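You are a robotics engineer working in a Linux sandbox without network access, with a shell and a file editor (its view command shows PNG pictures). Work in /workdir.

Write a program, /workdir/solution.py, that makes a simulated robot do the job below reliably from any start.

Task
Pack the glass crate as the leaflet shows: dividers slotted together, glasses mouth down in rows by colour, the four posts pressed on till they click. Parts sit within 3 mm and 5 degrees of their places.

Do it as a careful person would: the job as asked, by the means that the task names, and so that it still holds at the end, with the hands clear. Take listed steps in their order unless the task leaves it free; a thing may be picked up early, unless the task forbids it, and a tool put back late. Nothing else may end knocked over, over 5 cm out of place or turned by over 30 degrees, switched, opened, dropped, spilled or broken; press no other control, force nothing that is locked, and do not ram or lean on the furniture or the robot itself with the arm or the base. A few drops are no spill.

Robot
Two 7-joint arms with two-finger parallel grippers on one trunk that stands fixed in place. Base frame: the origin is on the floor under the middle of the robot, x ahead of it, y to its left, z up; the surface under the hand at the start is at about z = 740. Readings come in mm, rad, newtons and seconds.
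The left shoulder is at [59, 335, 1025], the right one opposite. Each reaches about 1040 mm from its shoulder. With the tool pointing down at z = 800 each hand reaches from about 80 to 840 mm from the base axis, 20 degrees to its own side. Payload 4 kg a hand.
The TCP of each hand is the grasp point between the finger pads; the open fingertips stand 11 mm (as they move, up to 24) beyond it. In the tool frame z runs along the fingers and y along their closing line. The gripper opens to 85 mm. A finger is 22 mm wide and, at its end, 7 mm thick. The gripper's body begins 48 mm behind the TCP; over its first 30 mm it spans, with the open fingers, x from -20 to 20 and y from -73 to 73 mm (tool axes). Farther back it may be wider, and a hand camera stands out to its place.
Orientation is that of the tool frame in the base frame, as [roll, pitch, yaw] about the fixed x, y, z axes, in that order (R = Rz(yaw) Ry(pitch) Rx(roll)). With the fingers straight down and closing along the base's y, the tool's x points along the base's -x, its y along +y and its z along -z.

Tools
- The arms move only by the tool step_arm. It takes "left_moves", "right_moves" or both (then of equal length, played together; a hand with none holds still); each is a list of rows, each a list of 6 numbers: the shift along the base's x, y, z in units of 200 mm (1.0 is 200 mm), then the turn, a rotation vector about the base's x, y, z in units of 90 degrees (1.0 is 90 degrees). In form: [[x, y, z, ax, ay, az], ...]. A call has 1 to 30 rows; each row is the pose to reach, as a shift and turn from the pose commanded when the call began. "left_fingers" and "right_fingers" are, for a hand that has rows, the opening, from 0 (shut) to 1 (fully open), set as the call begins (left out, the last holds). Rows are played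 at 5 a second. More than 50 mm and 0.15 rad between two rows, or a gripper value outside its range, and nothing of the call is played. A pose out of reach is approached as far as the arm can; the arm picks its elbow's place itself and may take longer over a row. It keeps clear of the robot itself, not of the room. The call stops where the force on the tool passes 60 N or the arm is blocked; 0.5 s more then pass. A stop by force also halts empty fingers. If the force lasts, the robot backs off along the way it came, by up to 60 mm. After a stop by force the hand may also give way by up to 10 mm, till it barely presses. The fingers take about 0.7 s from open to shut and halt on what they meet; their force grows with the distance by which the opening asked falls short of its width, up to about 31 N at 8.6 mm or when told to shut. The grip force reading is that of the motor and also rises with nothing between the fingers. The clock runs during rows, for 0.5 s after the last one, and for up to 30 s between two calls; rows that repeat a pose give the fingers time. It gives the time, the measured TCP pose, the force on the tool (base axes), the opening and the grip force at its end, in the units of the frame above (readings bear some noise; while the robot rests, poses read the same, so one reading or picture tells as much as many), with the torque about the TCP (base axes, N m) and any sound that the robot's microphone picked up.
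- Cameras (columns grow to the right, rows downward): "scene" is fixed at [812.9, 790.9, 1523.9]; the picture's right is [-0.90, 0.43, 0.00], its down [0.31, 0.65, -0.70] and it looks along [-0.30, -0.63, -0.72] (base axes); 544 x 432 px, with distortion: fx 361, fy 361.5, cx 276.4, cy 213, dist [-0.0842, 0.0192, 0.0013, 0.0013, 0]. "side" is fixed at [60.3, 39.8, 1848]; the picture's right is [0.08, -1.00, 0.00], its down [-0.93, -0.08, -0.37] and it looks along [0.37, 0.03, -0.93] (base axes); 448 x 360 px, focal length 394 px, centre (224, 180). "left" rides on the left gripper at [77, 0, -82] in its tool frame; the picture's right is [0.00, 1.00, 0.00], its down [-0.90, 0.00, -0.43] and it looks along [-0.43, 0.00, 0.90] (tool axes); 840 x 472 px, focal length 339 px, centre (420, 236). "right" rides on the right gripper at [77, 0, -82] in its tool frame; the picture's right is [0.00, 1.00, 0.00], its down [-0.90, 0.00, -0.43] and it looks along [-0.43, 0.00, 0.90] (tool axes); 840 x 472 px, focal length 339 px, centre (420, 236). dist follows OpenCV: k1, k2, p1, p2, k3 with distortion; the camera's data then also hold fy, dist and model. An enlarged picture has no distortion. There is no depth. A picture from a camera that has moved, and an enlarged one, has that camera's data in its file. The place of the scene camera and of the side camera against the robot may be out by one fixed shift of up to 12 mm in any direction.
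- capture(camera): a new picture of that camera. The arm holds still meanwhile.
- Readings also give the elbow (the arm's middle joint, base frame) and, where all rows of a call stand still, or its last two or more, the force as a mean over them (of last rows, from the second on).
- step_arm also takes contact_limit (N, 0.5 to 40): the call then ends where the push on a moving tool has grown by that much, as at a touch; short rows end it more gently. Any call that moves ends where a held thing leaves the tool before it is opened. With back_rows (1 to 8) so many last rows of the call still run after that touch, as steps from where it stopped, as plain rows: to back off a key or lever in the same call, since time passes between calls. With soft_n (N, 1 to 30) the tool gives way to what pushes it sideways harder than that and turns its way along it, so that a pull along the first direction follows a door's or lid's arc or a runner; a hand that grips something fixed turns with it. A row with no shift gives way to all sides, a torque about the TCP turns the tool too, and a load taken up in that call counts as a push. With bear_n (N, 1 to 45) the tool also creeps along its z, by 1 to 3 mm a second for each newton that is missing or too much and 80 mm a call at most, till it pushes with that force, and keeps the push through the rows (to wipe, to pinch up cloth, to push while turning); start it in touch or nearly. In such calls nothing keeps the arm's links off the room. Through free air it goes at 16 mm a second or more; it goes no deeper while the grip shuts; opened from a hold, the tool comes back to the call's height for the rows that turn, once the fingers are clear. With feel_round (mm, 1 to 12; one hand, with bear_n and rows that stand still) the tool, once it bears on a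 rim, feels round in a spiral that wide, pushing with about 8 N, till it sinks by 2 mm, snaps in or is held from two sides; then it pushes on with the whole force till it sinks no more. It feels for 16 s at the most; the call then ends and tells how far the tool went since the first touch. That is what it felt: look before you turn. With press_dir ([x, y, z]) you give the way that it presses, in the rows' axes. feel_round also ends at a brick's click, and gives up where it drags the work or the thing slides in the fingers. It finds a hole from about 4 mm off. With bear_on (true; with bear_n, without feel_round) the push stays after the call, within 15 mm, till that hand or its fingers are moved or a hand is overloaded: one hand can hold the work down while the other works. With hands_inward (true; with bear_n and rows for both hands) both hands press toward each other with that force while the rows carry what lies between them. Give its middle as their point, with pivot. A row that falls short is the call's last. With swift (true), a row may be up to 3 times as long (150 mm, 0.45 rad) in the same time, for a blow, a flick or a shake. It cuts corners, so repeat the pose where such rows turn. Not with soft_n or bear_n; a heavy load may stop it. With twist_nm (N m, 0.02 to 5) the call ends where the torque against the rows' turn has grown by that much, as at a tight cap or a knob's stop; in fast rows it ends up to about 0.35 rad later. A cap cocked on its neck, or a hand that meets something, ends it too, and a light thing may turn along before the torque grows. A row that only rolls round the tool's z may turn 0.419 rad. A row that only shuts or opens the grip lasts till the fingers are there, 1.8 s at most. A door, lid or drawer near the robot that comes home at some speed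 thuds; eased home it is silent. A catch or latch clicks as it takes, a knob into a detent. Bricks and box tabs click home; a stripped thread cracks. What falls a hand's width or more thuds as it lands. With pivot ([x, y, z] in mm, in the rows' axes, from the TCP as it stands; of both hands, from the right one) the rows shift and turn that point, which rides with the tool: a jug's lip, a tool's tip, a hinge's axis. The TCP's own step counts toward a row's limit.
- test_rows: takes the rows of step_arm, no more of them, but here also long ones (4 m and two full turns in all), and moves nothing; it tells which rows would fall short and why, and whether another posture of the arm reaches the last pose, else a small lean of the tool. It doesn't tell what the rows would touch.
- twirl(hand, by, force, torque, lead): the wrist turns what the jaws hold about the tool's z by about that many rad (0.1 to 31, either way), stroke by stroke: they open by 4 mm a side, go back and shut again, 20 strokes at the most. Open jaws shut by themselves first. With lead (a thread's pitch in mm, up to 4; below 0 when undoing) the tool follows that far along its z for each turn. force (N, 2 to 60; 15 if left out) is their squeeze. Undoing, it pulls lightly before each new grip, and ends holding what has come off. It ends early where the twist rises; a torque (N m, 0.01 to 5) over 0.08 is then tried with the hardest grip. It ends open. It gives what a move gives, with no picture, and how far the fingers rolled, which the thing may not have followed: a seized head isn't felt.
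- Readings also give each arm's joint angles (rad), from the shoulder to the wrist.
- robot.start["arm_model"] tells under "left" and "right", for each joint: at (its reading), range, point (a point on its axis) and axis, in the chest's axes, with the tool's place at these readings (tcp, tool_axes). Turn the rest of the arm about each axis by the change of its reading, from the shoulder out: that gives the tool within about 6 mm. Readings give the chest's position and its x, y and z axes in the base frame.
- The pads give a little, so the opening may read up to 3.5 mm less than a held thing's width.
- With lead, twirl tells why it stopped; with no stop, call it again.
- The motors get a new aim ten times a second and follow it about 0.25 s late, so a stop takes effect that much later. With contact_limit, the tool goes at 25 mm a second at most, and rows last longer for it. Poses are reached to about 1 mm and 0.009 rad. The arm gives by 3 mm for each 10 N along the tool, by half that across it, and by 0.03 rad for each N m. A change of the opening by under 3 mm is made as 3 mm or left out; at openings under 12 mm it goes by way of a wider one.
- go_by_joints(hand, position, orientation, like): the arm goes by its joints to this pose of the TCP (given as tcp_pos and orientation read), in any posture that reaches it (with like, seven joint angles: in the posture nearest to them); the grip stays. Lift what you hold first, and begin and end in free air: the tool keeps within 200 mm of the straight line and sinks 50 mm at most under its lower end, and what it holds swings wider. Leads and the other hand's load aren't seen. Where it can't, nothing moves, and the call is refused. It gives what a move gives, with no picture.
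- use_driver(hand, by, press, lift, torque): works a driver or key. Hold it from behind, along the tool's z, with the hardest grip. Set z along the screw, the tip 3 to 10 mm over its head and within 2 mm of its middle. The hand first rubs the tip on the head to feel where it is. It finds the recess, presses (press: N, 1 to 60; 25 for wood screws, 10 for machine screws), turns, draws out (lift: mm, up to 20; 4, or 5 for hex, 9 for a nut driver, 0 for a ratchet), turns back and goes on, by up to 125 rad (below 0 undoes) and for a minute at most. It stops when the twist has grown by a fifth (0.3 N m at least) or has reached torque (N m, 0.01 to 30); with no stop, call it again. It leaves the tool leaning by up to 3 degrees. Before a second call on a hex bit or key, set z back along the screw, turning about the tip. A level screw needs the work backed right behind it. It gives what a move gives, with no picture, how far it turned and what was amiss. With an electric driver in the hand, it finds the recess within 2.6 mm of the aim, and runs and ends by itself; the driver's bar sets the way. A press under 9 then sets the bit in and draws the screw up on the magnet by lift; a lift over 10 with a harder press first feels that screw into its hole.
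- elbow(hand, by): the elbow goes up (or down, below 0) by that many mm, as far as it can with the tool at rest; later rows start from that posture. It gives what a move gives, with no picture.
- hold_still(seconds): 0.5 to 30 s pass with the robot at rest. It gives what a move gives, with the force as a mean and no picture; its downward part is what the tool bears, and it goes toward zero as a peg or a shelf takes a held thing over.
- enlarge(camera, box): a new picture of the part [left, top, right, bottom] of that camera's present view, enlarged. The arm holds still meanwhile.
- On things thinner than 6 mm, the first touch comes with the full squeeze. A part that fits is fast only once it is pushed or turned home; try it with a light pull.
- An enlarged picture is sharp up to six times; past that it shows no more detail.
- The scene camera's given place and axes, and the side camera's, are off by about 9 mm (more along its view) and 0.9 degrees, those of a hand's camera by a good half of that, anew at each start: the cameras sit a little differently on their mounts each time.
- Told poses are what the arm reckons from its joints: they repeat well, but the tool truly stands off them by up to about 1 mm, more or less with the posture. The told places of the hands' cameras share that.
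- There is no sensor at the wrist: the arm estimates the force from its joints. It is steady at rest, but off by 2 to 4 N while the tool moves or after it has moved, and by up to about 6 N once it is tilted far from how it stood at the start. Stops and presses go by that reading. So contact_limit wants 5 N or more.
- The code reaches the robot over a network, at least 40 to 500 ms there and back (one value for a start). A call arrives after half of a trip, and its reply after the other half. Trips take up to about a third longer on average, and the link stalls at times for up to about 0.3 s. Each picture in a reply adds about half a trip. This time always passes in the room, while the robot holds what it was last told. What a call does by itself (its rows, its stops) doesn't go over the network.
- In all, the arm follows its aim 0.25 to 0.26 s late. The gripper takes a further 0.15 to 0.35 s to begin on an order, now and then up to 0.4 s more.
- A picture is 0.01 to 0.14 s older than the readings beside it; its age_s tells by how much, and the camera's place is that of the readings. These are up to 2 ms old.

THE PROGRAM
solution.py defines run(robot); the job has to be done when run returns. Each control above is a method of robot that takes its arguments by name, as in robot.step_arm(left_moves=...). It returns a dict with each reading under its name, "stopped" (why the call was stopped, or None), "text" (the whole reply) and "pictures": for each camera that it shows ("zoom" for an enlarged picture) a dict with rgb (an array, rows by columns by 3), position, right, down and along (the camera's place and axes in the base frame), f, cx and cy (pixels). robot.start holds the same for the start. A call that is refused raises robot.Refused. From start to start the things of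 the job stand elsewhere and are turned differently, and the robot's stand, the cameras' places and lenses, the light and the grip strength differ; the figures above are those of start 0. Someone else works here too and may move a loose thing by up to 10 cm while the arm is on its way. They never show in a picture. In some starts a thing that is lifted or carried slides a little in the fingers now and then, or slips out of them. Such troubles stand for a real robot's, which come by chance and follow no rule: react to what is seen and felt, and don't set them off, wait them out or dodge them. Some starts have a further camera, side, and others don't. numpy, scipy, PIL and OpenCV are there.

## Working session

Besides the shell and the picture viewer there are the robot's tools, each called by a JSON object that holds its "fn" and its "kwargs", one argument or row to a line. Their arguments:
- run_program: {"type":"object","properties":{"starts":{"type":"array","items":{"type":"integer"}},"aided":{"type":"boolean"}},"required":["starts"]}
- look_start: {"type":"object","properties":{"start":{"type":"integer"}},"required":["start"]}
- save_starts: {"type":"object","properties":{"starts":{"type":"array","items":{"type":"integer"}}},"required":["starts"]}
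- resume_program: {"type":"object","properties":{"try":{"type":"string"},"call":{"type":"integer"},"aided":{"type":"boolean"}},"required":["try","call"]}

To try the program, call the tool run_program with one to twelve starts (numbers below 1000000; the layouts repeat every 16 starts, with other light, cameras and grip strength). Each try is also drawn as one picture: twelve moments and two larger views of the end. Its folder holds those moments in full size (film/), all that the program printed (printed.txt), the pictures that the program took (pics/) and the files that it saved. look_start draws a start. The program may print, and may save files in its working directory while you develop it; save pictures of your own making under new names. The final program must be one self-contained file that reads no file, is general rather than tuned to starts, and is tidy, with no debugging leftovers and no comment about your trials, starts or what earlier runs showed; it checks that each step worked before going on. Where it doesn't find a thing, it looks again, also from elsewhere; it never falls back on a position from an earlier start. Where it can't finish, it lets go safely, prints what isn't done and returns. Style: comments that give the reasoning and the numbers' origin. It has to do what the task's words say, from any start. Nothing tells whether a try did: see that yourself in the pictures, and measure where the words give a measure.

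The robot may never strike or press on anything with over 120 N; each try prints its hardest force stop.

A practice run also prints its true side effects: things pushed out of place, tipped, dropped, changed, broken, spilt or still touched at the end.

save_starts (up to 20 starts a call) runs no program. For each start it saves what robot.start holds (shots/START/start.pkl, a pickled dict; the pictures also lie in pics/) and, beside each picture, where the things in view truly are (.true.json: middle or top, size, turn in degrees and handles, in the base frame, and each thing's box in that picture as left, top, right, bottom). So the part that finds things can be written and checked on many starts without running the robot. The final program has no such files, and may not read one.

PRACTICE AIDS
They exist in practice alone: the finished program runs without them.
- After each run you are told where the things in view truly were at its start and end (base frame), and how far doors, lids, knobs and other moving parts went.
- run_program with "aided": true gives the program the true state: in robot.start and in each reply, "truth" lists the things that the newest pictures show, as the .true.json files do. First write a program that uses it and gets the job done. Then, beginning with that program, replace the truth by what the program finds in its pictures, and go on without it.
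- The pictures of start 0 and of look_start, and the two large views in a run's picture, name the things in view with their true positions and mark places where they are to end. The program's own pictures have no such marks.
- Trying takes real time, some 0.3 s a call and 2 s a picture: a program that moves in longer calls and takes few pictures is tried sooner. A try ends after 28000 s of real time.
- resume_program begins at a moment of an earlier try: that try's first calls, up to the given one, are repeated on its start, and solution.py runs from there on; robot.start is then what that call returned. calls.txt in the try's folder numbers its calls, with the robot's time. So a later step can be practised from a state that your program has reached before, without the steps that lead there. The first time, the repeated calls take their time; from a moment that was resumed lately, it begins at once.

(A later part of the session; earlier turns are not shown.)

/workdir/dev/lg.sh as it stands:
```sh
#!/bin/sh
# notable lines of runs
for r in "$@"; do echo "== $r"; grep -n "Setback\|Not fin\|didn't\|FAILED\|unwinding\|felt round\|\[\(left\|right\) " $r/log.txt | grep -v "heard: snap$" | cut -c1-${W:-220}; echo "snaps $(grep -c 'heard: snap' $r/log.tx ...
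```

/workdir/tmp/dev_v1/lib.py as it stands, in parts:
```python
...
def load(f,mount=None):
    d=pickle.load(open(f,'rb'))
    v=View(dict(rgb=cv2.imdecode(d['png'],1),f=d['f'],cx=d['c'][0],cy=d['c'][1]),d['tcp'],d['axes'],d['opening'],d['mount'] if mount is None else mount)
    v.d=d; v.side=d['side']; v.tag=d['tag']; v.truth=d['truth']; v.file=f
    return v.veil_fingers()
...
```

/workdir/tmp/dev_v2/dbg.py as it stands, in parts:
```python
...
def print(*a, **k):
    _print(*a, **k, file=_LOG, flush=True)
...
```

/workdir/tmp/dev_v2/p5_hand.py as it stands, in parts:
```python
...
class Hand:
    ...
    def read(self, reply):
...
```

{"fn": "run_program", "kwargs": {
  "starts": [32,33,34,35,36,37,38,39,40,41,42,43],
  "aided": true
}}

```text
start 32: the program ran to its end; ended at 746 s after 400 calls; force stops 0; side effects: none; picture: runs/012_start32/film.png
truly, at the start (base frame, mm): glass crate middle [470.0, 57.0, 768.0], turned 2.0 degrees; white divider middle [473.0, 340.0, 766.0], turned -94.0 degrees; black divider middle [583.0, 332.0, 766.0], turned -94.0 degrees; white divider middle [418.0, 344.0, 766.0], turned -94.0 degrees; black divider middle [528.0, 336.0, 766.0], turned -94.0 degrees; green glass middle [337.0, -124.0, 781.0], turned -113.0 degrees; green glass middle [440.0, -313.0, 781.0], turned -90.0 degrees; green glass middle [690.0, -284.0, 773.0], turned -149.0 degrees; orange glass middle [340.0, -313.0, 781.0], turned -90.0 degrees; orange glass middle [440.0, -137.0, 781.0], turned -90.0 degrees; orange glass middle [540.0, -137.0, 781.0], turned -90.0 degrees; blue glass middle [340.0, -225.0, 781.0], turned -90.0 degrees; blue glass middle [440.0, -225.0, 781.0], turned -90.0 degrees; blue glass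 middle [509.0, -321.0, 781.0], turned -94.0 degrees; stacking post middle [392.0, 432.0, 759.0], turned 108.0 degrees; stacking post middle [374.0, 356.0, 759.0], turned -83.0 degrees
truly, at the end (base frame, mm): glass crate middle [470.0, 57.0, 768.0], turned 2.0 degrees; white divider middle [503.0, 58.0, 765.0], turned 92.0 degrees; black divider middle [469.0, 89.0, 765.0], turned -178.0 degrees; white divider middle [438.0, 56.0, 765.0], turned 92.0 degrees; black divider middle [471.0, 25.0, 765.0], turned -179.0 degrees; green glass middle [532.0, 123.0, 780.0], turned -36.0 degrees; green glass middle [404.0, 119.0, 780.0], turned -43.0 degrees; green glass middle [467.0, 120.0, 780.0], turned -103.0 degrees; orange glass middle [534.0, 58.0, 780.0], turned 77.0 degrees; orange glass middle [406.0, 55.0, 780.0], turned -88.0 degrees; orange glass middle [469.0, 58.0, 780.0], turned -58.0 degrees; blue glass middle [535.0, -5.0, 780.0], turned -43.0 degrees; blue glass middle [407.0, -10.0, 780.0], turned -58.0 degrees; blue glass middle [472.0, -7.0, 780.0], turned -32.0 degrees; stacking post middle [367.0, -52.0, 808.0], turned -167.0 degrees; stacking post middle [376.0, 355.0, 759.0], turned -8.0 degrees

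start 33: the program ran to its end; ended at 246 s after 132 calls; force stops 0; side effects: none; picture: runs/012_start33/film.png
truly, at the start (base frame, mm): glass crate middle [413.0, -106.0, 768.0], turned -91.0 degrees; white divider middle [418.0, 232.0, 766.0], turned -83.0 degrees; black divider middle [527.0, 246.0, 766.0], turned -83.0 degrees; white divider middle [364.0, 225.0, 766.0], turned -83.0 degrees; black divider middle [473.0, 239.0, 766.0], turned -83.0 degrees; green glass middle [263.0, -292.0, 781.0], turned -90.0 degrees; green glass middle [363.0, -469.0, 781.0], turned -90.0 degrees; green glass middle [492.0, -382.0, 781.0], turned -5.0 degrees; orange glass middle [263.0, -468.0, 781.0], turned -90.0 degrees; orange glass middle [379.0, -277.0, 781.0], turned 106.0 degrees; orange glass middle [589.0, -272.0, 773.0], turned 3.0 degrees; blue glass middle [263.0, -380.0, 781.0], turned -90.0 degrees; blue glass middle [363.0, -381.0, 781.0], turned -90.0 degrees; blue glass middle [463.0, -469.0, 781.0], turned -90.0 degrees; stacking post middle [316.0, 333.0, 759.0], turned -112.0 degrees; stacking post middle [266.0, 278.0, 759.0], turned 98.0 degrees
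truly, at the end (base frame, mm): glass crate middle [413.0, -106.0, 768.0], turned -91.0 degrees; white divider middle [357.0, 125.0, 759.0], turned -98.0 degrees; black divider middle [527.0, 246.0, 766.0], turned -83.0 degrees; white divider middle [414.0, -73.0, 765.0], turned -1.0 degrees; black divider middle [473.0, 239.0, 766.0], turned -83.0 degrees; green glass middle [263.0, -292.0, 781.0], turned -90.0 degrees; green glass middle [363.0, -469.0, 781.0], turned -90.0 degrees; green glass middle [492.0, -382.0, 781.0], turned -5.0 degrees; orange glass middle [263.0, -468.0, 781.0], turned -90.0 degrees; orange glass middle [379.0, -277.0, 781.0], turned 106.0 degrees; orange glass middle [589.0, -272.0, 773.0], turned 3.0 degrees; blue glass middle [263.0, -380.0, 781.0], turned -90.0 degrees; blue glass middle [363.0, -381.0, 781.0], turned -90.0 degrees; blue glass middle [463.0, -469.0, 781.0], turned -90.0 degrees; stacking post middle [316.0, 333.0, 759.0], turned -112.0 degrees; stacking post middle [266.0, 278.0, 759.0], turned 98.0 degrees

start 34: the program ran to its end; ended at 554 s after 306 calls; force stops 0; side effects: none; picture: runs/012_start34/film.png
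truly, at the start (base frame, mm): glass crate middle [538.0, 65.0, 768.0], turned -8.0 degrees; white divider middle [560.0, 363.0, 766.0], turned -87.0 degrees; black divider middle [669.0, 369.0, 766.0], turned -87.0 degrees; white divider middle [505.0, 361.0, 766.0], turned -87.0 degrees; black divider middle [615.0, 366.0, 766.0], turned -87.0 degrees; green glass middle [411.0, -143.0, 781.0], turned -179.0 degrees; green glass middle [610.0, -389.0, 773.0], turned 170.0 degrees; green glass middle [640.0, -225.0, 781.0], turned -90.0 degrees; orange glass middle [439.0, -387.0, 773.0], turned 131.0 degrees; orange glass middle [540.0, -137.0, 781.0], turned -90.0 degrees; orange glass middle [640.0, -137.0, 781.0], turned -90.0 degrees; blue glass middle [452.0, -251.0, 781.0], turned -91.0 degrees; blue glass middle [565.0, -228.0, 781.0], turned 23.0 degrees; blue glass middle [863.0, -226.0, 773.0], turned -130.0 degrees; stacking post middle [347.0, 515.0, 751.0], turned 134.0 degrees; stacking post middle [409.0, 347.0, 759.0], turned 110.0 degrees
truly, at the end (base frame, mm): glass crate middle [538.0, 65.0, 768.0], turned -8.0 degrees; white divider middle [570.0, 61.0, 765.0], turned 82.0 degrees; black divider middle [543.0, 97.0, 765.0], turned 172.0 degrees; white divider middle [506.0, 69.0, 765.0], turned 82.0 degrees; black divider middle [534.0, 33.0, 765.0], turned -8.0 degrees; green glass middle [483.0, 138.0, 780.0], turned -156.0 degrees; green glass middle [610.0, 121.0, 780.0], turned -153.0 degrees; green glass middle [546.0, 129.0, 780.0], turned -54.0 degrees; orange glass middle [538.0, 66.0, 780.0], turned 177.0 degrees; orange glass middle [599.0, 55.0, 780.0], turned -68.0 degrees; orange glass middle [473.0, 75.0, 780.0], turned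 -83.0 degrees; blue glass middle [465.0, 11.0, 780.0], turned -68.0 degrees; blue glass middle [601.0, -127.0, 781.0], turned -64.0 degrees; blue glass middle [863.0, -226.0, 773.0], turned -130.0 degrees; stacking post middle [347.0, 515.0, 751.0], turned 134.0 degrees; stacking post middle [411.0, 348.0, 759.0], turned 21.0 degrees

start 35: the program ran to its end; ended at 435 s after 228 calls; force stops 0; side effects: none; picture: runs/012_start35/film.png
truly, at the start (base frame, mm): glass crate middle [517.0, 10.0, 768.0], turned -89.0 degrees; white divider middle [550.0, 339.0, 766.0], turned -95.0 degrees; black divider middle [660.0, 330.0, 766.0], turned -95.0 degrees; white divider middle [496.0, 344.0, 766.0], turned -95.0 degrees; black divider middle [605.0, 335.0, 766.0], turned -95.0 degrees; green glass middle [428.0, -208.0, 781.0], turned -88.0 degrees; green glass middle [533.0, -381.0, 781.0], turned -88.0 degrees; green glass middle [748.0, -127.0, 773.0], turned -103.0 degrees; orange glass middle [433.0, -384.0, 781.0], turned -88.0 degrees; orange glass middle [528.0, -205.0, 781.0], turned -88.0 degrees; orange glass middle [628.0, -202.0, 781.0], turned -88.0 degrees; blue glass middle [419.0, -303.0, 781.0], turned 54.0 degrees; blue glass middle [530.0, -293.0, 781.0], turned -88.0 degrees; blue glass middle [660.0, -347.0, 781.0], turned 56.0 degrees; stacking post middle [407.0, 445.0, 759.0], turned -70.0 degrees; stacking post middle [439.0, 356.0, 759.0], turned 6.0 degrees
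truly, at the end (base frame, mm): glass crate middle [517.0, 10.0, 768.0], turned -89.0 degrees; white divider middle [517.0, -23.0, 765.0], turned -180.0 degrees; black divider middle [549.0, 9.0, 765.0], turned 91.0 degrees; white divider middle [517.0, 42.0, 765.0], turned -180.0 degrees; black divider middle [485.0, 9.0, 765.0], turned 90.0 degrees; green glass middle [581.0, 74.0, 780.0], turned -58.0 degrees; green glass middle [581.0, 10.0, 780.0], turned -56.0 degrees; green glass middle [582.0, -54.0, 780.0], turned -159.0 degrees; orange glass middle [433.0, -384.0, 781.0], turned -88.0 degrees; orange glass middle [516.0, 73.0, 780.0], turned -43.0 degrees; orange glass middle [629.0, -204.0, 781.0], turned -92.0 degrees; blue glass middle [419.0, -303.0, 781.0], turned 54.0 degrees; blue glass middle [530.0, -293.0, 781.0], turned -88.0 degrees; blue glass middle [660.0, -347.0, 781.0], turned 56.0 degrees; stacking post middle [407.0, 445.0, 759.0], turned -70.0 degrees; stacking post middle [439.0, 356.0, 759.0], turned 6.0 degrees

start 36: the program ran to its end; ended at 427 s after 244 calls; force stops 0; side effects: none; picture: runs/012_start36/film.png
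truly, at the start (base frame, mm): glass crate middle [501.0, 82.0, 768.0], turned 4.0 degrees; white divider middle [572.0, 375.0, 766.0], turned -97.0 degrees; black divider middle [681.0, 363.0, 766.0], turned -97.0 degrees; white divider middle [517.0, 382.0, 766.0], turned -97.0 degrees; black divider middle [626.0, 369.0, 766.0], turned -97.0 degrees; green glass middle [465.0, -128.0, 781.0], turned -86.0 degrees; green glass middle [611.0, -389.0, 773.0], turned 5.0 degrees; green glass middle [762.0, -250.0, 773.0], turned 152.0 degrees; orange glass middle [478.0, -304.0, 781.0], turned -86.0 degrees; orange glass middle [565.0, -121.0, 781.0], turned -86.0 degrees; orange glass middle [754.0, -147.0, 773.0], turned -161.0 degrees; blue glass middle [471.0, -216.0, 781.0], turned -86.0 degrees; blue glass middle [571.0, -209.0, 781.0], turned -86.0 degrees; blue glass middle [677.0, -289.0, 781.0], turned -86.0 degrees; stacking post middle [438.0, 497.0, 759.0], turned -176.0 degrees; stacking post middle [451.0, 419.0, 768.0], turned -97.0 degrees
truly, at the end (base frame, mm): glass crate middle [501.0, 82.0, 768.0], turned 4.0 degrees; white divider middle [533.0, 84.0, 765.0], turned 94.0 degrees; black divider middle [499.0, 113.0, 765.0], turned -176.0 degrees; white divider middle [469.0, 80.0, 765.0], turned 94.0 degrees; black divider middle [504.0, 50.0, 765.0], turned -177.0 degrees; green glass middle [433.0, 140.0, 780.0], turned -67.0 degrees; green glass middle [497.0, 146.0, 780.0], turned 54.0 degrees; green glass middle [561.0, 149.0, 780.0], turned -158.0 degrees; orange glass middle [478.0, -302.0, 781.0], turned -84.0 degrees; orange glass middle [565.0, -121.0, 781.0], turned -86.0 degrees; orange glass middle [754.0, -147.0, 773.0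], turned -161.0 degrees; blue glass middle [471.0, -216.0, 781.0], turned -86.0 degrees; blue glass middle [571.0, -209.0, 781.0], turned -86.0 degrees; blue glass middle [677.0, -289.0, 781.0], turned -86.0 degrees; stacking post middle [438.0, 497.0, 759.0], turned -176.0 degrees; stacking post middle [451.0, 419.0, 768.0], turned -97.0 degrees

start 37: the program ran to its end; ended at 834 s after 475 calls; force stops 0; side effects: none; picture: runs/012_start37/film.png
truly, at the start (base frame, mm): glass crate middle [417.0, 114.0, 768.0], turned -85.0 degrees; white divider middle [455.0, 414.0, 766.0], turned -91.0 degrees; black divider middle [565.0, 412.0, 766.0], turned -91.0 degrees; white divider middle [400.0, 415.0, 766.0], turned -91.0 degrees; black divider middle [510.0, 413.0, 766.0], turned -91.0 degrees; green glass middle [329.0, -84.0, 781.0], turned -139.0 degrees; green glass middle [439.0, -281.0, 781.0], turned -96.0 degrees; green glass middle [547.0, -203.0, 781.0], turned -96.0 degrees; orange glass middle [339.0, -271.0, 781.0], turned -96.0 degrees; orange glass middle [456.0, -106.0, 781.0], turned -96.0 degrees; orange glass middle [556.0, -116.0, 781.0], turned -96.0 degrees; blue glass middle [348.0, -183.0, 781.0], turned -96.0 degrees; blue glass middle [418.0, -185.0, 781.0], turned 176.0 degrees; blue glass middle [538.0, -291.0, 781.0], turned -96.0 degrees; stacking post middle [394.0, 575.0, 751.0], turned 73.0 degrees; stacking post middle [331.0, 446.0, 768.0], turned -91.0 degrees
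truly, at the end (base frame, mm): glass crate middle [417.0, 114.0, 768.0], turned -84.0 degrees; white divider middle [420.0, 82.0, 765.0], turned -174.0 degrees; black divider middle [449.0, 117.0, 765.0], turned 95.0 degrees; white divider middle [414.0, 146.0, 765.0], turned -174.0 degrees; black divider middle [385.0, 111.0, 765.0], turned 95.0 degrees; green glass middle [480.0, 121.0, 780.0], turned -149.0 degrees; green glass middle [487.0, 57.0, 780.0], turned -60.0 degrees; green glass middle [475.0, 185.0, 780.0], turned -60.0 degrees; orange glass middle [423.0, 51.0, 780.0], turned -165.0 degrees; orange glass middle [411.0, 179.0, 780.0], turned -61.0 degrees; orange glass middle [417.0, 115.0, 780.0], turned -76.0 degrees; blue glass middle [347.0, 173.0, 780.0], turned -75.0 degrees; blue glass middle [359.0, 45.0, 780.0], turned -164.0 degrees; blue glass middle [352.0, 108.0, 780.0], turned -61.0 degrees; stacking post middle [512.0, 230.0, 808.0], turned -171.0 degrees; stacking post middle [301.0, 210.0, 808.0], turned -146.0 degrees

start 38: the program ran to its end; ended at 1015 s after 495 calls; force stops 0; side effects: none; picture: runs/012_start38/film.png
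truly, at the start (base frame, mm): glass crate middle [435.0, -60.0, 768.0], turned -93.0 degrees; white divider middle [451.0, 294.0, 766.0], turned -90.0 degrees; black divider middle [561.0, 294.0, 766.0], turned -90.0 degrees; white divider middle [396.0, 295.0, 766.0], turned -90.0 degrees; black divider middle [506.0, 294.0, 766.0], turned -90.0 degrees; green glass middle [323.0, -246.0, 781.0], turned 69.0 degrees; green glass middle [435.0, -438.0, 781.0], turned -96.0 degrees; green glass middle [567.0, -355.0, 781.0], turned -167.0 degrees; orange glass middle [357.0, -432.0, 781.0], turned 160.0 degrees; orange glass middle [455.0, -277.0, 781.0], turned 179.0 degrees; orange glass middle [552.0, -273.0, 781.0], turned -96.0 degrees; blue glass middle [344.0, -341.0, 781.0], turned -96.0 degrees; blue glass middle [467.0, -360.0, 781.0], turned -97.0 degrees; blue glass middle [549.0, -438.0, 781.0], turned -86.0 degrees; stacking post middle [347.0, 410.0, 759.0], turned -99.0 degrees; stacking post middle [327.0, 325.0, 768.0], turned -90.0 degrees
truly, at the end (base frame, mm): glass crate middle [455.0, -83.0, 768.0], turned -94.0 degrees; white divider middle [452.0, -116.0, 765.0], turned -4.0 degrees; black divider middle [487.0, -87.0, 765.0], turned -94.0 degrees; white divider middle [457.0, -52.0, 765.0], turned -4.0 degrees; black divider middle [423.0, -81.0, 765.0], turned -94.0 degrees; green glass middle [516.0, -154.0, 780.0], turned 116.0 degrees; green glass middle [526.0, -25.0, 780.0], turned -51.0 degrees; green glass middle [522.0, -91.0, 780.0], turned -149.0 degrees; orange glass middle [453.0, -151.0, 780.0], turned -136.0 degrees; orange glass middle [460.0, -23.0, 780.0], turned -143.0 degrees; orange glass middle [457.0, -87.0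, 780.0], turned -64.0 degrees; blue glass middle [389.0, -146.0, 780.0], turned -105.0 degrees; blue glass middle [389.0, -82.0, 780.0], turned -72.0 degrees; blue glass middle [394.0, -18.0, 780.0], turned -31.0 degrees; stacking post middle [552.0, -197.0, 808.0], turned 168.0 degrees; stacking post middle [357.0, 30.0, 808.0], turned 130.0 degrees

start 39: the program ran to its end; ended at 826 s after 464 calls; force stops 0; side effects: none; picture: runs/012_start39/film.png
truly, at the start (base frame, mm): glass crate middle [613.0, 84.0, 768.0], turned 175.0 degrees; white divider middle [605.0, 375.0, 766.0], turned -90.0 degrees; black divider middle [715.0, 375.0, 766.0], turned -90.0 degrees; white divider middle [550.0, 375.0, 766.0], turned -90.0 degrees; black divider middle [660.0, 375.0, 766.0], turned -90.0 degrees; green glass middle [477.0, -165.0, 781.0], turned -84.0 degrees; green glass middle [596.0, -329.0, 781.0], turned -84.0 degrees; green glass middle [663.0, -228.0, 781.0], turned -135.0 degrees; orange glass middle [512.0, -325.0, 781.0], turned 170.0 degrees; orange glass middle [576.0, -154.0, 781.0], turned -84.0 degrees; orange glass middle [676.0, -143.0, 781.0], turned -84.0 degrees; blue glass middle [487.0, -252.0, 781.0], turned -84.0 degrees; blue glass middle [586.0, -241.0, 781.0], turned -84.0 degrees; blue glass middle [850.0, -238.0, 773.0], turned -19.0 degrees; stacking post middle [474.0, 443.0, 759.0], turned 134.0 degrees; stacking post middle [452.0, 406.0, 759.0], turned 25.0 degrees
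truly, at the end (base frame, mm): glass crate middle [613.0, 84.0, 768.0], turned 175.0 degrees; white divider middle [581.0, 87.0, 765.0], turned 85.0 degrees; black divider middle [610.0, 53.0, 765.0], turned -5.0 degrees; white divider middle [645.0, 82.0, 765.0], turned -95.0 degrees; black divider middle [616.0, 117.0, 765.0], turned 175.0 degrees; green glass middle [544.0, 26.0, 780.0], turned -59.0 degrees; green glass middle [672.0, 15.0, 780.0], turned -28.0 degrees; green glass middle [608.0, 21.0, 780.0], turned -96.0 degrees; orange glass middle [613.0, 84.0, 780.0], turned -150.0 degrees; orange glass middle [549.0, 89.0, 780.0], turned -77.0 degrees; orange glass middle [677.0, 79.0, 780.0], turned -59.0 degrees; blue glass middle [619.0, 149.0, 780.0], turned -74.0 degrees; blue glass middle [682.0, 144.0, 780.0], turned -43.0 degrees; blue glass middle [555.0, 154.0, 780.0], turned 21.0 degrees; stacking post middle [710.0, -30.0, 808.0], turned 34.0 degrees; stacking post middle [499.0, -13.0, 808.0], turned -179.0 degrees

start 40: the program ran to its end; ended at 933 s after 441 calls; force stops 0; side effects: none; picture: runs/012_start40/film.png
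truly, at the start (base frame, mm): glass crate middle [596.0, -23.0, 768.0], turned -89.0 degrees; white divider middle [605.0, 281.0, 766.0], turned -81.0 degrees; black divider middle [714.0, 299.0, 766.0], turned -81.0 degrees; white divider middle [551.0, 272.0, 766.0], turned -81.0 degrees; black divider middle [660.0, 290.0, 766.0], turned -81.0 degrees; green glass middle [464.0, -242.0, 781.0], turned -85.0 degrees; green glass middle [552.0, -426.0, 781.0], turned -87.0 degrees; green glass middle [843.0, -374.0, 773.0], turned 155.0 degrees; orange glass middle [479.0, -418.0, 781.0], turned -85.0 degrees; orange glass middle [574.0, -225.0, 781.0], turned -31.0 degrees; orange glass middle [678.0, -256.0, 781.0], turned -136.0 degrees; blue glass middle [500.0, -329.0, 781.0], turned 13.0 degrees; blue glass middle [571.0, -321.0, 781.0], turned -85.0 degrees; blue glass middle [679.0, -400.0, 781.0], turned -85.0 degrees; stacking post middle [484.0, 361.0, 759.0], turned -110.0 degrees; stacking post middle [493.0, 320.0, 759.0], turned 158.0 degrees
truly, at the end (base frame, mm): glass crate middle [595.0, -24.0, 768.0], turned -89.0 degrees; white divider middle [596.0, -56.0, 765.0], turned -179.0 degrees; black divider middle [628.0, -23.0, 765.0], turned -89.0 degrees; white divider middle [595.0, 9.0, 765.0], turned 1.0 degrees; black divider middle [563.0, -25.0, 765.0], turned -89.0 degrees; green glass middle [660.0, -22.0, 780.0], turned -69.0 degrees; green glass middle [658.0, 41.0, 780.0], turned -26.0 degrees; green glass middle [661.0, -87.0, 780.0], turned -144.0 degrees; orange glass middle [594.0, -23.0, 780.0], turned -24.0 degrees; orange glass middle [593.0, 41.0, 780.0], turned 0.0 degrees; orange glass middle [595.0, -89.0, 780.0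], turned -75.0 degrees; blue glass middle [529.0, 40.0, 780.0], turned 59.0 degrees; blue glass middle [532.0, -24.0, 780.0], turned -114.0 degrees; blue glass middle [533.0, -89.0, 780.0], turned -39.0 degrees; stacking post middle [703.0, -128.0, 808.0], turned 7.0 degrees; stacking post middle [700.0, 84.0, 808.0], turned -178.0 degrees

start 41: the program ran to its end; ended at 902 s after 484 calls; force stops 0; side effects: none; picture: runs/012_start41/film.png
truly, at the start (base frame, mm): glass crate middle [522.0, 25.0, 768.0], turned -92.0 degrees; white divider middle [516.0, 305.0, 766.0], turned -93.0 degrees; black divider middle [626.0, 299.0, 766.0], turned -93.0 degrees; white divider middle [461.0, 308.0, 766.0], turned -93.0 degrees; black divider middle [571.0, 302.0, 766.0], turned -93.0 degrees; green glass middle [403.0, -173.0, 781.0], turned -34.0 degrees; green glass middle [490.0, -363.0, 781.0], turned -90.0 degrees; green glass middle [569.0, -268.0, 781.0], turned 89.0 degrees; orange glass middle [365.0, -360.0, 781.0], turned 92.0 degrees; orange glass middle [490.0, -187.0, 781.0], turned -90.0 degrees; orange glass middle [721.0, -176.0, 773.0], turned -70.0 degrees; blue glass middle [390.0, -275.0, 781.0], turned -90.0 degrees; blue glass middle [490.0, -275.0, 781.0], turned -90.0 degrees; blue glass middle [718.0, -268.0, 773.0], turned 111.0 degrees; stacking post middle [398.0, 533.0, 751.0], turned 114.0 degrees; stacking post middle [396.0, 322.0, 759.0], turned -14.0 degrees
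truly, at the end (base frame, mm): glass crate middle [522.0, 25.0, 768.0], turned -92.0 degrees; white divider middle [521.0, -8.0, 765.0], turned -2.0 degrees; black divider middle [490.0, 26.0, 765.0], turned -92.0 degrees; white divider middle [523.0, 57.0, 765.0], turned -2.0 degrees; black divider middle [554.0, 24.0, 765.0], turned -92.0 degrees; green glass middle [586.0, 22.0, 780.0], turned -36.0 degrees; green glass middle [587.0, 87.0, 780.0], turned -46.0 degrees; green glass middle [584.0, -42.0, 780.0], turned 117.0 degrees; orange glass middle [519.0, -39.0, 780.0], turned 150.0 degrees; orange glass middle [523.0, 89.0, 780.0], turned -47.0 degrees; orange glass middle [522.0, 24.0, 780.0], turned -41.0 degrees; blue glass middle [459.0, 92.0, 780.0], turned -62.0 degrees; blue glass middle [457.0, 28.0, 780.0], turned -76.0 degrees; blue glass middle [456.0, -38.0, 780.0], turned -131.0 degrees; stacking post middle [413.0, -78.0, 808.0], turned -134.0 degrees; stacking post middle [631.0, 128.0, 808.0], turned 121.0 degrees

start 42: the program ran to its end; ended at 867 s after 476 calls; force stops 0; side effects: none; picture: runs/012_start42/film.png
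truly, at the start (base frame, mm): glass crate middle [419.0, 110.0, 768.0], turned -84.0 degrees; white divider middle [475.0, 473.0, 766.0], turned -92.0 degrees; black divider middle [585.0, 468.0, 766.0], turned -92.0 degrees; white divider middle [420.0, 475.0, 766.0], turned -92.0 degrees; black divider middle [530.0, 471.0, 766.0], turned -92.0 degrees; green glass middle [328.0, -123.0, 781.0], turned -91.0 degrees; green glass middle [453.0, -291.0, 781.0], turned -31.0 degrees; green glass middle [669.0, -210.0, 773.0], turned 171.0 degrees; orange glass middle [351.0, -293.0, 781.0], turned 171.0 degrees; orange glass middle [413.0, -133.0, 781.0], turned -44.0 degrees; orange glass middle [625.0, -120.0, 773.0], turned -96.0 degrees; blue glass middle [327.0, -211.0, 781.0], turned -91.0 degrees; blue glass middle [427.0, -212.0, 781.0], turned -91.0 degrees; blue glass middle [533.0, -262.0, 781.0], turned -92.0 degrees; stacking post middle [319.0, 558.0, 759.0], turned -93.0 degrees; stacking post middle [272.0, 509.0, 751.0], turned 175.0 degrees
truly, at the end (base frame, mm): glass crate middle [419.0, 110.0, 768.0], turned -84.0 degrees; white divider middle [422.0, 77.0, 765.0], turned -174.0 degrees; black divider middle [452.0, 113.0, 765.0], turned 96.0 degrees; white divider middle [416.0, 142.0, 765.0], turned -174.0 degrees; black divider middle [387.0, 106.0, 765.0], turned 96.0 degrees; green glass middle [489.0, 52.0, 780.0], turned -85.0 degrees; green glass middle [482.0, 116.0, 780.0], turned 5.0 degrees; green glass middle [477.0, 179.0, 780.0], turned -152.0 degrees; orange glass middle [425.0, 46.0, 780.0], turned -17.0 degrees; orange glass middle [412.0, 174.0, 780.0], turned -9.0 degrees; orange glass middle [418.0, 110.0, 780.0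], turned -61.0 degrees; blue glass middle [362.0, 40.0, 780.0], turned 125.0 degrees; blue glass middle [348.0, 167.0, 780.0], turned -55.0 degrees; blue glass middle [355.0, 103.0, 780.0], turned -71.0 degrees; stacking post middle [324.0, -6.0, 808.0], turned 175.0 degrees; stacking post middle [535.0, 15.0, 808.0], turned -51.0 degrees

start 43: the program ran to its end; ended at 872 s after 456 calls; force stops 0; side effects: none; picture: runs/012_start43/film.png
truly, at the start (base frame, mm): glass crate middle [495.0, 114.0, 768.0], turned -94.0 degrees; white divider middle [506.0, 422.0, 766.0], turned -91.0 degrees; black divider middle [616.0, 420.0, 766.0], turned -91.0 degrees; white divider middle [451.0, 424.0, 766.0], turned -91.0 degrees; black divider middle [561.0, 421.0, 766.0], turned -91.0 degrees; green glass middle [381.0, -116.0, 781.0], turned -95.0 degrees; green glass middle [475.0, -312.0, 781.0], turned 170.0 degrees; green glass middle [580.0, -160.0, 781.0], turned -4.0 degrees; orange glass middle [348.0, -272.0, 781.0], turned -13.0 degrees; orange glass middle [470.0, -115.0, 781.0], turned 133.0 degrees; orange glass middle [712.0, -115.0, 773.0], turned 122.0 degrees; blue glass middle [373.0, -204.0, 781.0], turned -95.0 degrees; blue glass middle [483.0, -205.0, 781.0], turned -62.0 degrees; blue glass middle [587.0, -272.0, 781.0], turned 52.0 degrees; stacking post middle [349.0, 535.0, 759.0], turned -101.0 degrees; stacking post middle [388.0, 432.0, 759.0], turned -69.0 degrees
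truly, at the end (base frame, mm): glass crate middle [493.0, 114.0, 768.0], turned -95.0 degrees; white divider middle [491.0, 82.0, 765.0], turned 175.0 degrees; black divider middle [526.0, 112.0, 765.0], turned 85.0 degrees; white divider middle [496.0, 147.0, 765.0], turned 175.0 degrees; black divider middle [462.0, 117.0, 765.0], turned 85.0 degrees; green glass middle [553.0, 44.0, 780.0], turned -85.0 degrees; green glass middle [557.0, 108.0, 780.0], turned -150.0 degrees; green glass middle [564.0, 173.0, 780.0], turned 21.0 degrees; orange glass middle [488.0, 51.0, 780.0], turned 147.0 degrees; orange glass middle [499.0, 178.0, 780.0], turned 143.0 degrees; orange glass middle [493.0, 114.0, 780.0], turned 161.0 degrees; blue glass middle [424.0, 56.0, 780.0], turned -86.0 degrees; blue glass middle [435.0, 184.0, 780.0], turned 54.0 degrees; blue glass middle [429.0, 120.0, 780.0], turned 77.0 degrees; stacking post middle [590.0, 0.0, 808.0], turned -129.0 degrees; stacking post middle [379.0, 18.0, 808.0], turned -179.0 degrees
```

```bash
cd /workdir && W=150 sh dev/lg.sh runs/012_* | awk '!/no .* was found/ || !seen[$0]++' | sed 's/; the commanded pose.*//' | awk -F: '{k=$2 $3; if (k!=p || $0 ~ /^==/) print; p=k}'
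```

```text
== runs/012_start32
62:Setback: the fingers didn't close on the green glass.
162:      [left 721] left hand out of reach, approached as far as the arm can: row 3 (row 3: joint 6, 7 at its end (1 is at the shoulder); short by 7.
163:Setback: the left arm didn't get there (out of reach).
164:      [left 722] left hand out of reach, approached as far as the arm can: row 2 (row 2: joint 6, 7 at its end (1 is at the shoulder); short by 6.
165:Setback: the left arm didn't get there (out of reach).
167:unwinding left [-0.283, 1.107, -1.524, 2.149, -2.0, -1.986, 3.058]
168:      [left 740] left hand out of reach, approached as far as the arm can: row 2 (row 2: joint 6, 7 at its end (1 is at the shoulder); short by 29
169:Setback: the left arm didn't get there (out of reach).
170:      [left 742] left hand out of reach, approached as far as the arm can: row 2 (row 2: joint 6, 7 at its end (1 is at the shoulder); short by 9.
171:Not finished: the left arm didn't get there (out of reach)
snaps 1
== runs/012_start33
22:      [left 128] stopped in row 5 (left hand): the held thing left the tool
23:Setback: the white divider slipped out of the fingers.
26:Setback: no white divider was found.
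36:Not finished: the white divider couldn't be packed in 5 tries
snaps 0
== runs/012_start34
62:Setback: the fingers didn't close on the green glass.
127:      [right 551] stopped in row 4 (right hand): the held thing left the tool
128:Setback: the right arm didn't get there (stopped in row 4 (right hand): the held thing left the tool
129:Not finished: the blue glass slipped out of the fingers
snaps 0
== runs/012_start35
92:      [right 431] stopped in row 4 (right hand): the held thing left the tool
93:Setback: the right arm didn't get there (stopped in row 4 (right hand): the held thing left the tool
94:Not finished: the orange glass slipped out of the fingers
snaps 0
== runs/012_start36
31:      [left 171] stopped in row 4 (left hand): the held thing left the tool
32:Setback: the black divider slipped out of the fingers.
37:      [left 200] stopped in row 4 (left hand): the held thing left the tool
38:Setback: the black divider slipped out of the fingers.
94:      [right 426] stopped in row 4 (right hand): the held thing left the tool
95:Setback: the right arm didn't get there (stopped in row 4 (right hand): the held thing left the tool
96:Not finished: the orange glass slipped out of the fingers
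snaps 0
== runs/012_start37
186:unwinding left [1.607, 0.527, 0.12, 2.147, -2.025, -0.894, 0.614]
snaps 4
== runs/012_start38
180:unwinding left [1.836, 0.586, 0.59, 2.145, -1.213, -0.298, 0.438]
195:The red post didn't go in.
200:Setback: the crate wasn't where it had been.
209:The red post didn't go in.
210:Setback: the red post wouldn't go in.
227:CHECK FAILED the crate wasn't where it had been
snaps 4
== runs/012_start39
== runs/012_start40
196:CHECK FAILED the crate wasn't where it had been
snaps 4
== runs/012_start41
149:      [left 635] the left tool went since the first touch: [-1.2, 0.9, -7.0] / heard: snap / stopped in row 2 (left hand): it sank and bears again
150:   felt round -0.9205539617948943 [-1.8  2.   0.7]
186:      [left 774] left hand out of reach, approached as far as the arm can: row 8 (row 8: joint 6, 7 at its end (1 is at the shoulder); short by 9.
187:Setback: the left arm didn't get there (out of reach).
189:unwinding left [-0.468, 1.176, -1.808, 2.002, -2.021, -1.607, 2.155]
207:CHECK FAILED the crate wasn't where it had been
snaps 4
== runs/012_start42
185:unwinding left [1.604, 0.564, 0.08, 2.128, 1.141, 0.955, -2.573]
snaps 4
== runs/012_start43
170:Setback: the fingers didn't close on the red post.
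186:unwinding left [1.587, 0.56, 0.297, 2.126, 1.124, 0.791, -2.461]
snaps 4
```

```bash
cd /workdir && cat > dev/slips.py <<'E'
# for each slip: the pose before and after, and the truth of that kind of part in the next picture
import sys,glob,pickle,re,numpy as np
for r in sys.argv[1:]:
    L=open(r+'/log.txt').read().splitlines()
    D=None
    for i,l in enumerate(L):
        m=re.search(r'\[(left|right) (\d+)\].*held thing left',l)
        if not m: continue
        D=D or [(f,pickle.load(open(f,'rb'))) for f in sorted(glob.glob(r+'/w*.pkl'))]
        t=float(m.group(2)); ch=[x for x in L[:i] if x.startswith('chose')][-1]
        print(r,l.strip()[:60],'|',ch[:60])
        J=[x for x in open(r+'/joints.txt') if abs(float(x.split()[0])-t+1)<3.5 and x.split()[1]==m.group(1)]
        print('    ',[(x.split()[0],x.split(']')[0].split()[-1],x.split()[-1]) for x in J])
        name=' '.join(ch.split()[1:3]).replace('red post','post')
        before=[d for f,d in D if d['time']<t-0.6][-1]; after=[(f,d) for f,d in D if d['time']>=t-0.6][:4]
        B=[(t['centre'],t['yaw'],t['tilt']) for t in before['truth'] if name in t['name']]
        print('     before',B)
        for f,d in after[:2]: print('     ',f[-16:],[(t['centre'],t['yaw'],t['tilt']) for t in d['truth'] if name in t['name'] and (t['centre'],t['yaw'],t['tilt']) not in B])
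E
python3 dev/slips.py runs/011_start16 runs/012_*; tail -5 runs/012_start39/log.txt; tail -5 runs/012_start39/printed.txt
```

```text
runs/011_start16 [left 193] stopped in row 4 (left hand): the held thing left | chose black divider [526. 335. 766.] yaw -95 tilt 0 w 4+20 c
     [('189.9', '792.5', '4.0'), ('191.5', '812.3', '4.0'), ('193.0', '899.9', '0.0'), ('195.2', '930.3', '0.0')]
     before [([583.0, 332.0, 766.0], -94.0, 0), ([528.0, 336.0, 766.0], -94.0, 0)]
      rt16/w018_do.pkl [([495.0, 337.0, 762.0], -77.0, 90)]
      /w019_survey.pkl [([495.0, 337.0, 762.0], -77.0, 90)]
runs/012_start33 [left 128] stopped in row 5 (left hand): the held thing left | chose white divider [418. 232. 766.] yaw 97 tilt 0 w 4+20 co
     [('124.2', '793.', '4.0'), ('125.6', '812.9', '4.0'), ('127.0', '900.6', '4.0'), ('128.5', '900.2', '0.0'), ('130.2', '930.7', '0.0')]
     before [([418.0, 232.0, 766.0], -83.0, 0), ([414.0, -73.0, 765.0], -1.0, 0)]
      rt33/w015_do.pkl [([357.0, 125.0, 759.0], -98.0, 92)]
      /w016_survey.pkl [([357.0, 125.0, 759.0], -98.0, 92)]
runs/012_start34 [right 551] stopped in row 4 (right hand): the held thing le | chose blue glass [ 565. -227.  781.] yaw 195 tilt 0 w 46+18 
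     [('548.2', '811.8', '46.8'), ('549.7', '831.4', '46.8'), ('551.0', '898.6', '28.0'), ('552.4', '899.8', '0.0')]
     before [([465.0, 11.0, 780.0], -68.0, 0), ([565.0, -228.0, 781.0], 23.0, 0), ([863.0, -226.0, 773.0], -130.0, 0)]
      rt34/w055_do.pkl [([601.0, -127.0, 781.0], -64.0, 180)]
runs/012_start35 [right 431] stopped in row 4 (right hand): the held thing le | chose orange glass [ 628. -202.  781.] yaw 195 tilt 0 w 46+1
     [('427.9', '812.1', '45.6'), ('429.4', '832.', '45.6'), ('430.8', '900.7', '35.2'), ('432.3', '900.5', '0.0')]
     before [([433.0, -384.0, 781.0], -88.0, 0), ([516.0, 73.0, 780.0], -43.0, 0), ([628.0, -202.0, 781.0], -88.0, 0)]
      rt35/w040_do.pkl [([629.0, -204.0, 781.0], -92.0, 0)]
runs/012_start36 [left 171] stopped in row 4 (left hand): the held thing left | chose black divider [626. 365. 765.] yaw -97 tilt 0 w 4+20 c
     [('168.0', '791.9', '24.1'), ('169.6', '792.1', '3.8'), ('171.2', '812.6', '0.0'), ('172.9', '842.8', '0.0')]
     before [([681.0, 363.0, 766.0], -97.0, 0), ([626.0, 369.0, 766.0], -97.0, 0)]
      rt36/w018_do.pkl [([626.0, 370.0, 766.0], -97.0, 0)]
      /w019_survey.pkl [([626.0, 370.0, 766.0], -97.0, 0)]
runs/012_start36 [left 200] stopped in row 4 (left hand): the held thing left | chose black divider [625. 364. 765.] yaw -96 tilt 0 w 4+20 c
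     [('196.2', '792.6', '23.4'), ('197.7', '792.5', '3.8'), ('199.1', '812.9', '3.8'), ('200.4', '900.3', '0.0'), ('202.1', '930.5', '0.0')]
     before [([681.0, 363.0, 766.0], -97.0, 0), ([626.0, 370.0, 766.0], -97.0, 0)]
      rt36/w023_do.pkl [([626.0, 369.0, 766.0], -97.0, 0)]
      /w024_survey.pkl [([626.0, 369.0, 766.0], -97.0, 0)]
runs/012_start36 [right 426] stopped in row 4 (right hand): the held thing le | chose orange glass [ 478. -304.  781.] yaw 180 tilt 0 w 46+1
     [('423.3', '811.5', '46.9'), ('424.6', '831.9', '46.9'), ('426.1', '900.2', '30.8'), ('427.3', '900.', '0.0')]
     before [([478.0, -304.0, 781.0], -86.0, 0), ([565.0, -121.0, 781.0], -86.0, 0), ([754.0, -147.0, 773.0], -161.0, 0)]
      rt36/w047_do.pkl [([478.0, -302.0, 781.0], -84.0, 0)]
      [left 813] heard: snap
   pressed -0.5196260197521951 [ 0.3 -0.4  0.6]
   lowered [ 0.2   0.09 -0.52] [ 0.3 -0.4  0.6] True
   crate [ 0.4   0.66  0.18 -0.02] 0.73
   check [0.38 0.08 0.06] 0.1 deg 1.0
```

```bash
cd /workdir && sed -n 146,171p runs/012_start32/log.txt | cut -c1-170; awk '$1>690' runs/012_start32/joints.txt | cut -c1-125 | awk 'NR%1==0' | grep left | cut -d']' -f1,2; python3 - <<'E'
import pickle
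s=pickle.load(open('/workdir/shots/0/start.pkl','rb'))
print(s['arm_model']['left'])
E
```

```text
   refind [-1.01 -0.61 -0.31] 0.98
   gripped 21.6 27.2 [ 0.25 -0.51 -0.6 ] [-2.3  1.1  2.6]
   place yaw 182 cost 0.18
   held [-0.02 -0.02  0.17] tilt 0.1 0.7 w 21.6
   peg [0.36 1.25 0.  ] 0.91
   aimed [ 0.77 -0.33 15.61]
   touched 1.8132427340527784 [-1.2 -0.9  3.7]
      [left 697] heard: snap
   pressed 0.7132427340527556 [-0.9 -0.5  3.1]
   lowered [ 0.27 -0.23  0.71] [-0.9 -0.5  3.1] True
   crate [0.75 1.87 0.02 0.98] 0.86
   check [ 0.1  -0.13 -0.09] 0.2 deg 1.0
chose red post [378. 360. 759.] yaw 80 tilt 40 w 22+10 cost 1.03  t 701.3
   refind [-0.63  3.16  0.2 ] 0.96
   gripped 21.6 28.1 [-0.14 -0.13  0.83] [ 1.  -1.4  4.5]
   place yaw 77 cost 0.25
      [left 721] left hand out of reach, approached as far as the arm can: row 3 (row 3: joint 6, 7 at its end (1 is at the shoulder); short by 7.0 mm and 0.052 rad)
Setback: the left arm didn't get there (out of reach).
      [left 722] left hand out of reach, approached as far as the arm can: row 2 (row 2: joint 6, 7 at its end (1 is at the shoulder); short by 6.0 mm and 0.0 rad)
Setback: the left arm didn't get there (out of reach).
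   laid [-0.24 -0.43  0.53] [ 0.4 -2.4 10.6]
unwinding left [-0.283, 1.107, -1.524, 2.149, -2.0, -1.986, 3.058]
      [left 740] left hand out of reach, approached as far as the arm can: row 2 (row 2: joint 6, 7 at its end (1 is at the shoulder); short by 29.0 mm and 0.0 rad)
Setback: the left arm didn't get there (out of reach).
      [left 742] left hand out of reach, approached as far as the arm can: row 2 (row 2: joint 6, 7 at its end (1 is at the shoulder); short by 9.0 mm and 0.0 rad)
Not finished: the left arm didn't get there (out of reach)
690.1 left [351.4 -52.3 834.2] yaw 182 [ 1.06  0.86 -0.54  2.04 -1.58 -1.27  0.38
693.5 left [350.8 -52.6 820.4] yaw 182 [ 1.06  0.89 -0.54  2.04 -1.56 -1.28  0.35
697.0 left [350.9 -52.2 819.3] yaw 182 [ 1.07  0.9  -0.53  2.04 -1.55 -1.28  0.33
698.5 left [351.  -52.3 819.4] yaw 181 [ 1.06  0.9  -0.54  2.04 -1.55 -1.27  0.35
700.1 left [351.1 -52.2 863.9] yaw 182 [ 1.04  0.78 -0.57  2.03 -1.64 -1.27  0.46
701.3 left [351.1 -51.8 899.9] yaw 182 [ 1.02  0.7  -0.59  2.02 -1.71 -1.27  0.56
706.8 left [375.1 343.5 900. ] yaw 80 [-0.28  1.12 -1.54  2.15 -2.   -2.    3.06
708.7 left [374.3 343.9 826.3] yaw 80 [-0.2   1.17 -1.29  2.21 -1.86 -1.81  2.99
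710.6 left [375.6 346.9 826.4] yaw 81 [-0.21  1.17 -1.29  2.2  -1.86 -1.81  3.  
711.9 left [374.2 346.7 826.4] yaw 81 [-0.21  1.17 -1.29  2.2  -1.87 -1.81  2.99
714.6 left [374.8 346.9 777.1] yaw 81 [-0.18  1.28 -1.19  2.2  -1.75 -1.78  2.92
716.3 left [374.7 346.8 777.3] yaw 81 [-0.18  1.28 -1.19  2.2  -1.75 -1.78  2.92
717.8 left [375.2 347.1 796.9] yaw 81 [-0.19  1.23 -1.23  2.2  -1.8  -1.78  2.95
719.5 left [375.2 347.2 900.4] yaw 81 [-0.28  1.1  -1.52  2.15 -2.   -1.99  3.06
720.8 left [371.1 319.7 899.5] yaw 81 [-0.37  1.24 -1.79  2.13 -2.01 -2.05  3.06
721.9 left [370.5 318.4 905.3] yaw 81 [-0.37  1.23 -1.8   2.12 -2.03 -2.05  3.06
723.8 left [374.3 347.2 899.8] yaw 81 [-0.28  1.14 -1.55  2.15 -2.   -2.03  3.04
725.7 left [375.5 347.2 826.6] yaw 81 [-0.21  1.14 -1.26  2.2  -1.87 -1.77  3.  
727.2 left [374.7 346.8 826.5] yaw 81 [-0.21  1.14 -1.26  2.2  -1.87 -1.77  3.  
729.5 left [374.3 346.7 788.7] yaw 81 [-0.18  1.22 -1.19  2.21 -1.78 -1.75  2.94
732.2 left [374.6 346.5 777. ] yaw 81 [-0.16  1.25 -1.16  2.21 -1.76 -1.74  2.93
734.1 left [374.5 346.4 777. ] yaw 81 [-0.16  1.25 -1.15  2.21 -1.76 -1.74  2.93
735.8 left [374.5 346.7 819.7] yaw 81 [-0.19  1.15 -1.24  2.2  -1.86 -1.76  2.99
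737.5 left [374.2 347.  849.7] yaw 81 [-0.22  1.08 -1.3   2.19 -1.92 -1.78  3.04
739.0 left [374.7 347.  899.9] yaw 81 [-0.28  1.11 -1.52  2.15 -2.   -1.99  3.06
740.1 left [373.4 346.7 920.5] yaw 81 [-0.29  1.1  -1.6   2.13 -2.04 -2.05  3.06
741.5 left [372.2 345.6 924.6] yaw 81 [-0.29  1.09 -1.6   2.13 -2.05 -2.05  3.06
745.6 left [459.8 420.7 949.7] yaw 180 [-1.03  1.   -1.67  1.75 -2.15 -1.56  2.39
{'at': [-0.19356, 0.35395, -0.48066, 1.63049, 0.17279, 1.20009, 2.81661], 'range': [[-3.05433, 3.05433], [-2.19911, 2.19911], [-3.05433, 3.05433], [0.03491, 2.53073], [-3.05433, 3.05433], [-2.04204, 2.04204], [-3.05433, 3.05433]], 'point': [[60.0, 330.0, -128.4], [59.0, 335.3, 0.0], [129.3, 355.6, 197.3], [199.2, 363.5, 395.7], [381.7, 295.5, 321.1], [475.2, 263.8, 282.7], [475.1, 263.7, 115.2]], 'axis': [[0.0, 0.0, -1.0], [-0.1923, 0.9813, 0.0], [0.3401, 0.0667, 0.938], [0.255, 0.9536, -0.1602], [0.8832, -0.2972, -0.3627], [0.3189, 0.9478, 0.0], [-0.0005, 0.0002, -1.0]], 'slides': [False, False, False, False, False, False, False], 'tcp': [475.0, 263.7, -26.8], 'tool_axes': [[-1.0, -0.0004, 0.0005], [-0.0004, 1.0, 0.0002], [-0.0005, 0.0002, -1.0]]}
```

```bash
cd /workdir && sed -n 180,228p runs/012_start38/log.txt | cut -c1-130; for r in 32 34 43; do grep -B3 -A3 "didn't close" runs/012_start$r/log.txt | cut -c1-200; done
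```

```text
unwinding left [1.836, 0.586, 0.59, 2.145, -1.213, -0.298, 0.438]
chose red post [343. 411. 759.] yaw 261 tilt 20 w 41+10 cost 3.87 SHIFT t 794.7
   refind [-0.44 -0.1  -0.06] 0.87
   gripped 40.8 30.6 [-0.09  0.05  0.19] [-1.6  0.8  1.4]
   laid [ 0.84 -0.19  0.13] [-0.9  1.2  1.7]
   refind [-0.13 -0.23 -0.38] 0.96
   gripped 21.6 30.8 [-0.66  0.6   0.11] [-2.   1.2  0.4]
   place yaw 132 cost 0.38
   held [-10.02  -0.13   8.62] tilt 2.8 0.83 w 21.6
   peg [ 0.45 -0.15  0.  ] 0.9
   aimed [-0.03 -1.13 16.11]
   touched -5.992823593925436 [-2.3  0.6  3.7]
   pressed -10.692823593925482 [-0.7 -2.3  1.4]
   pressed -10.892823593925527 [-5.5  5.3 19.5]
   lowered [  1.17  -1.43 -10.89] [-5.5  5.3 19.5] False
The red post didn't go in.
   place yaw 132 cost 0.01
   held [ 0.84 -0.1   0.36] tilt 2.8 0.79 w 21.6
   peg [-4.07 -0.27  0.  ] 0.38
find_crate [459.39 -88.78  -3.8  740.55] 0.76
Setback: the crate wasn't where it had been.
   place yaw 131 cost 0.01
   held [-0.2  -0.05  0.87] tilt 1.2 0.87 w 21.6
   peg [ 0.02 -0.88  0.  ] 0.89
   aimed [ 0.82 -0.1  16.51]
   touched -4.4857456951466474 [-3.7  3.4  6.1]
   pressed -6.285745695146716 [-5.2  5.2 18.4]
   pressed -9.985745695146647 [-4.4  5.4 28.1]
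   lowered [ 3.92 -4.3  -9.99] [-4.4  5.4 28.1] False
The red post didn't go in.
Setback: the red post wouldn't go in.
   laid [-0.96 -0.5   2.61] [-1.8  1.6  2.3]
found | post | red [375. 296. 759.] 0.86/0.95 lying -91
chose red post [375. 296. 759.] yaw 89 tilt 40 w 22+10 cost 1.67  t 952.9
   refind [ 0.07  0.   -0.68] 0.96
   gripped 21.6 30.9 [ 0.01 -0.16  0.04] [-2.3  2.4  2.1]
   place yaw 131 cost 0.31
   held [-7.14 -0.27  6.63] tilt 1.3 0.86 w 21.6
   peg [-4.55  4.12  0.  ] 0.97
   aimed [-0.11 -0.1  16.41]
   touched -8.185797609546512 [-2.4 -0.2  0.3]
   pressed -9.085797609546603 [-8.4  7.1 17.6]
      [left 997] heard: snap
   pressed -11.48579760954658 [-10.7   9.2  29.6]
   lowered [  1.29  -2.1  -11.49] [-10.7   9.2  29.6] True
   crate [-0.29  1.31 -0.35 -0.05] 0.3
find_crate [455.49 -83.18  -4.24 740.62] 0.78
CHECK FAILED the crate wasn't where it had been
chose green glass [ 689. -285.  773.] yaw 180 tilt 0 w 46+18 cost 0.31  t 301.2
   refind [1.32 0.25 0.08] 0.65
   gripped 0.0 22.8 [ 0.01  0.26 -0.13] [1.2 0.7 0.2]
Setback: the fingers didn't close on the green glass.
found | glass | blue [ 508. -321.  781.] 0.79/0.71 | blue [ 439. -226.  781.] 0.79/0.64 | green [ 668. -222.  773.] 0.73/0.70 | orange [ 539. -137.  781.] 0.69/0.56 | orange [ 439. -138.  781.] 0.68/0
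chose green glass [ 668. -222.  773.] yaw 195 tilt 0 w 46+18 cost 0.31  t 335.1
   refind [1.51 0.1  0.27] 0.8
chose green glass [ 640. -224.  781.] yaw 195 tilt -10 w 46+18 cost 0.67  t 293.1
   refind [0.34 0.1  0.04] 0.84
   gripped 0.0 28.7 [-0.13  0.13 -0.68] [-0.2 -0.2 -1.9]
Setback: the fingers didn't close on the green glass.
found | glass | blue [ 565. -227.  781.] 0.81/0.62 | green [ 608. -301.  781.] 0.80/0.69 | blue [ 452. -250.  781.] 0.80/0.67 | green [ 610. -387.  773.] 0.78/0.72 | orange [ 640. -136.  781.] 0.71/0.
chose green glass [ 608. -301.  781.] yaw 180 tilt -10 w 46+18 cost 0.67  t 325.0
   refind [ 0.51  0.07 -0.02] 0.86
chose red post [390. 436. 759.] yaw 105 tilt 35 w 22+10 cost 0.69  t 702.2
   refind [-1.36  1.67 -0.36] 0.94
   gripped 0.0 35.3 [ 0.26  0.11 -0.02] [-1.7 -0.6  1.5]
Setback: the fingers didn't close on the red post.
found | post | red [387. 490. 759.] 0.81/0.88 lying -73 | red [348. 540. 759.] 0.74/0.88 lying -103
chose red post [387. 490. 759.] yaw 107 tilt 40 w 22+10 cost 0.71  t 730.6
   refind [-2.07  0.75 -0.62] 0.85
```

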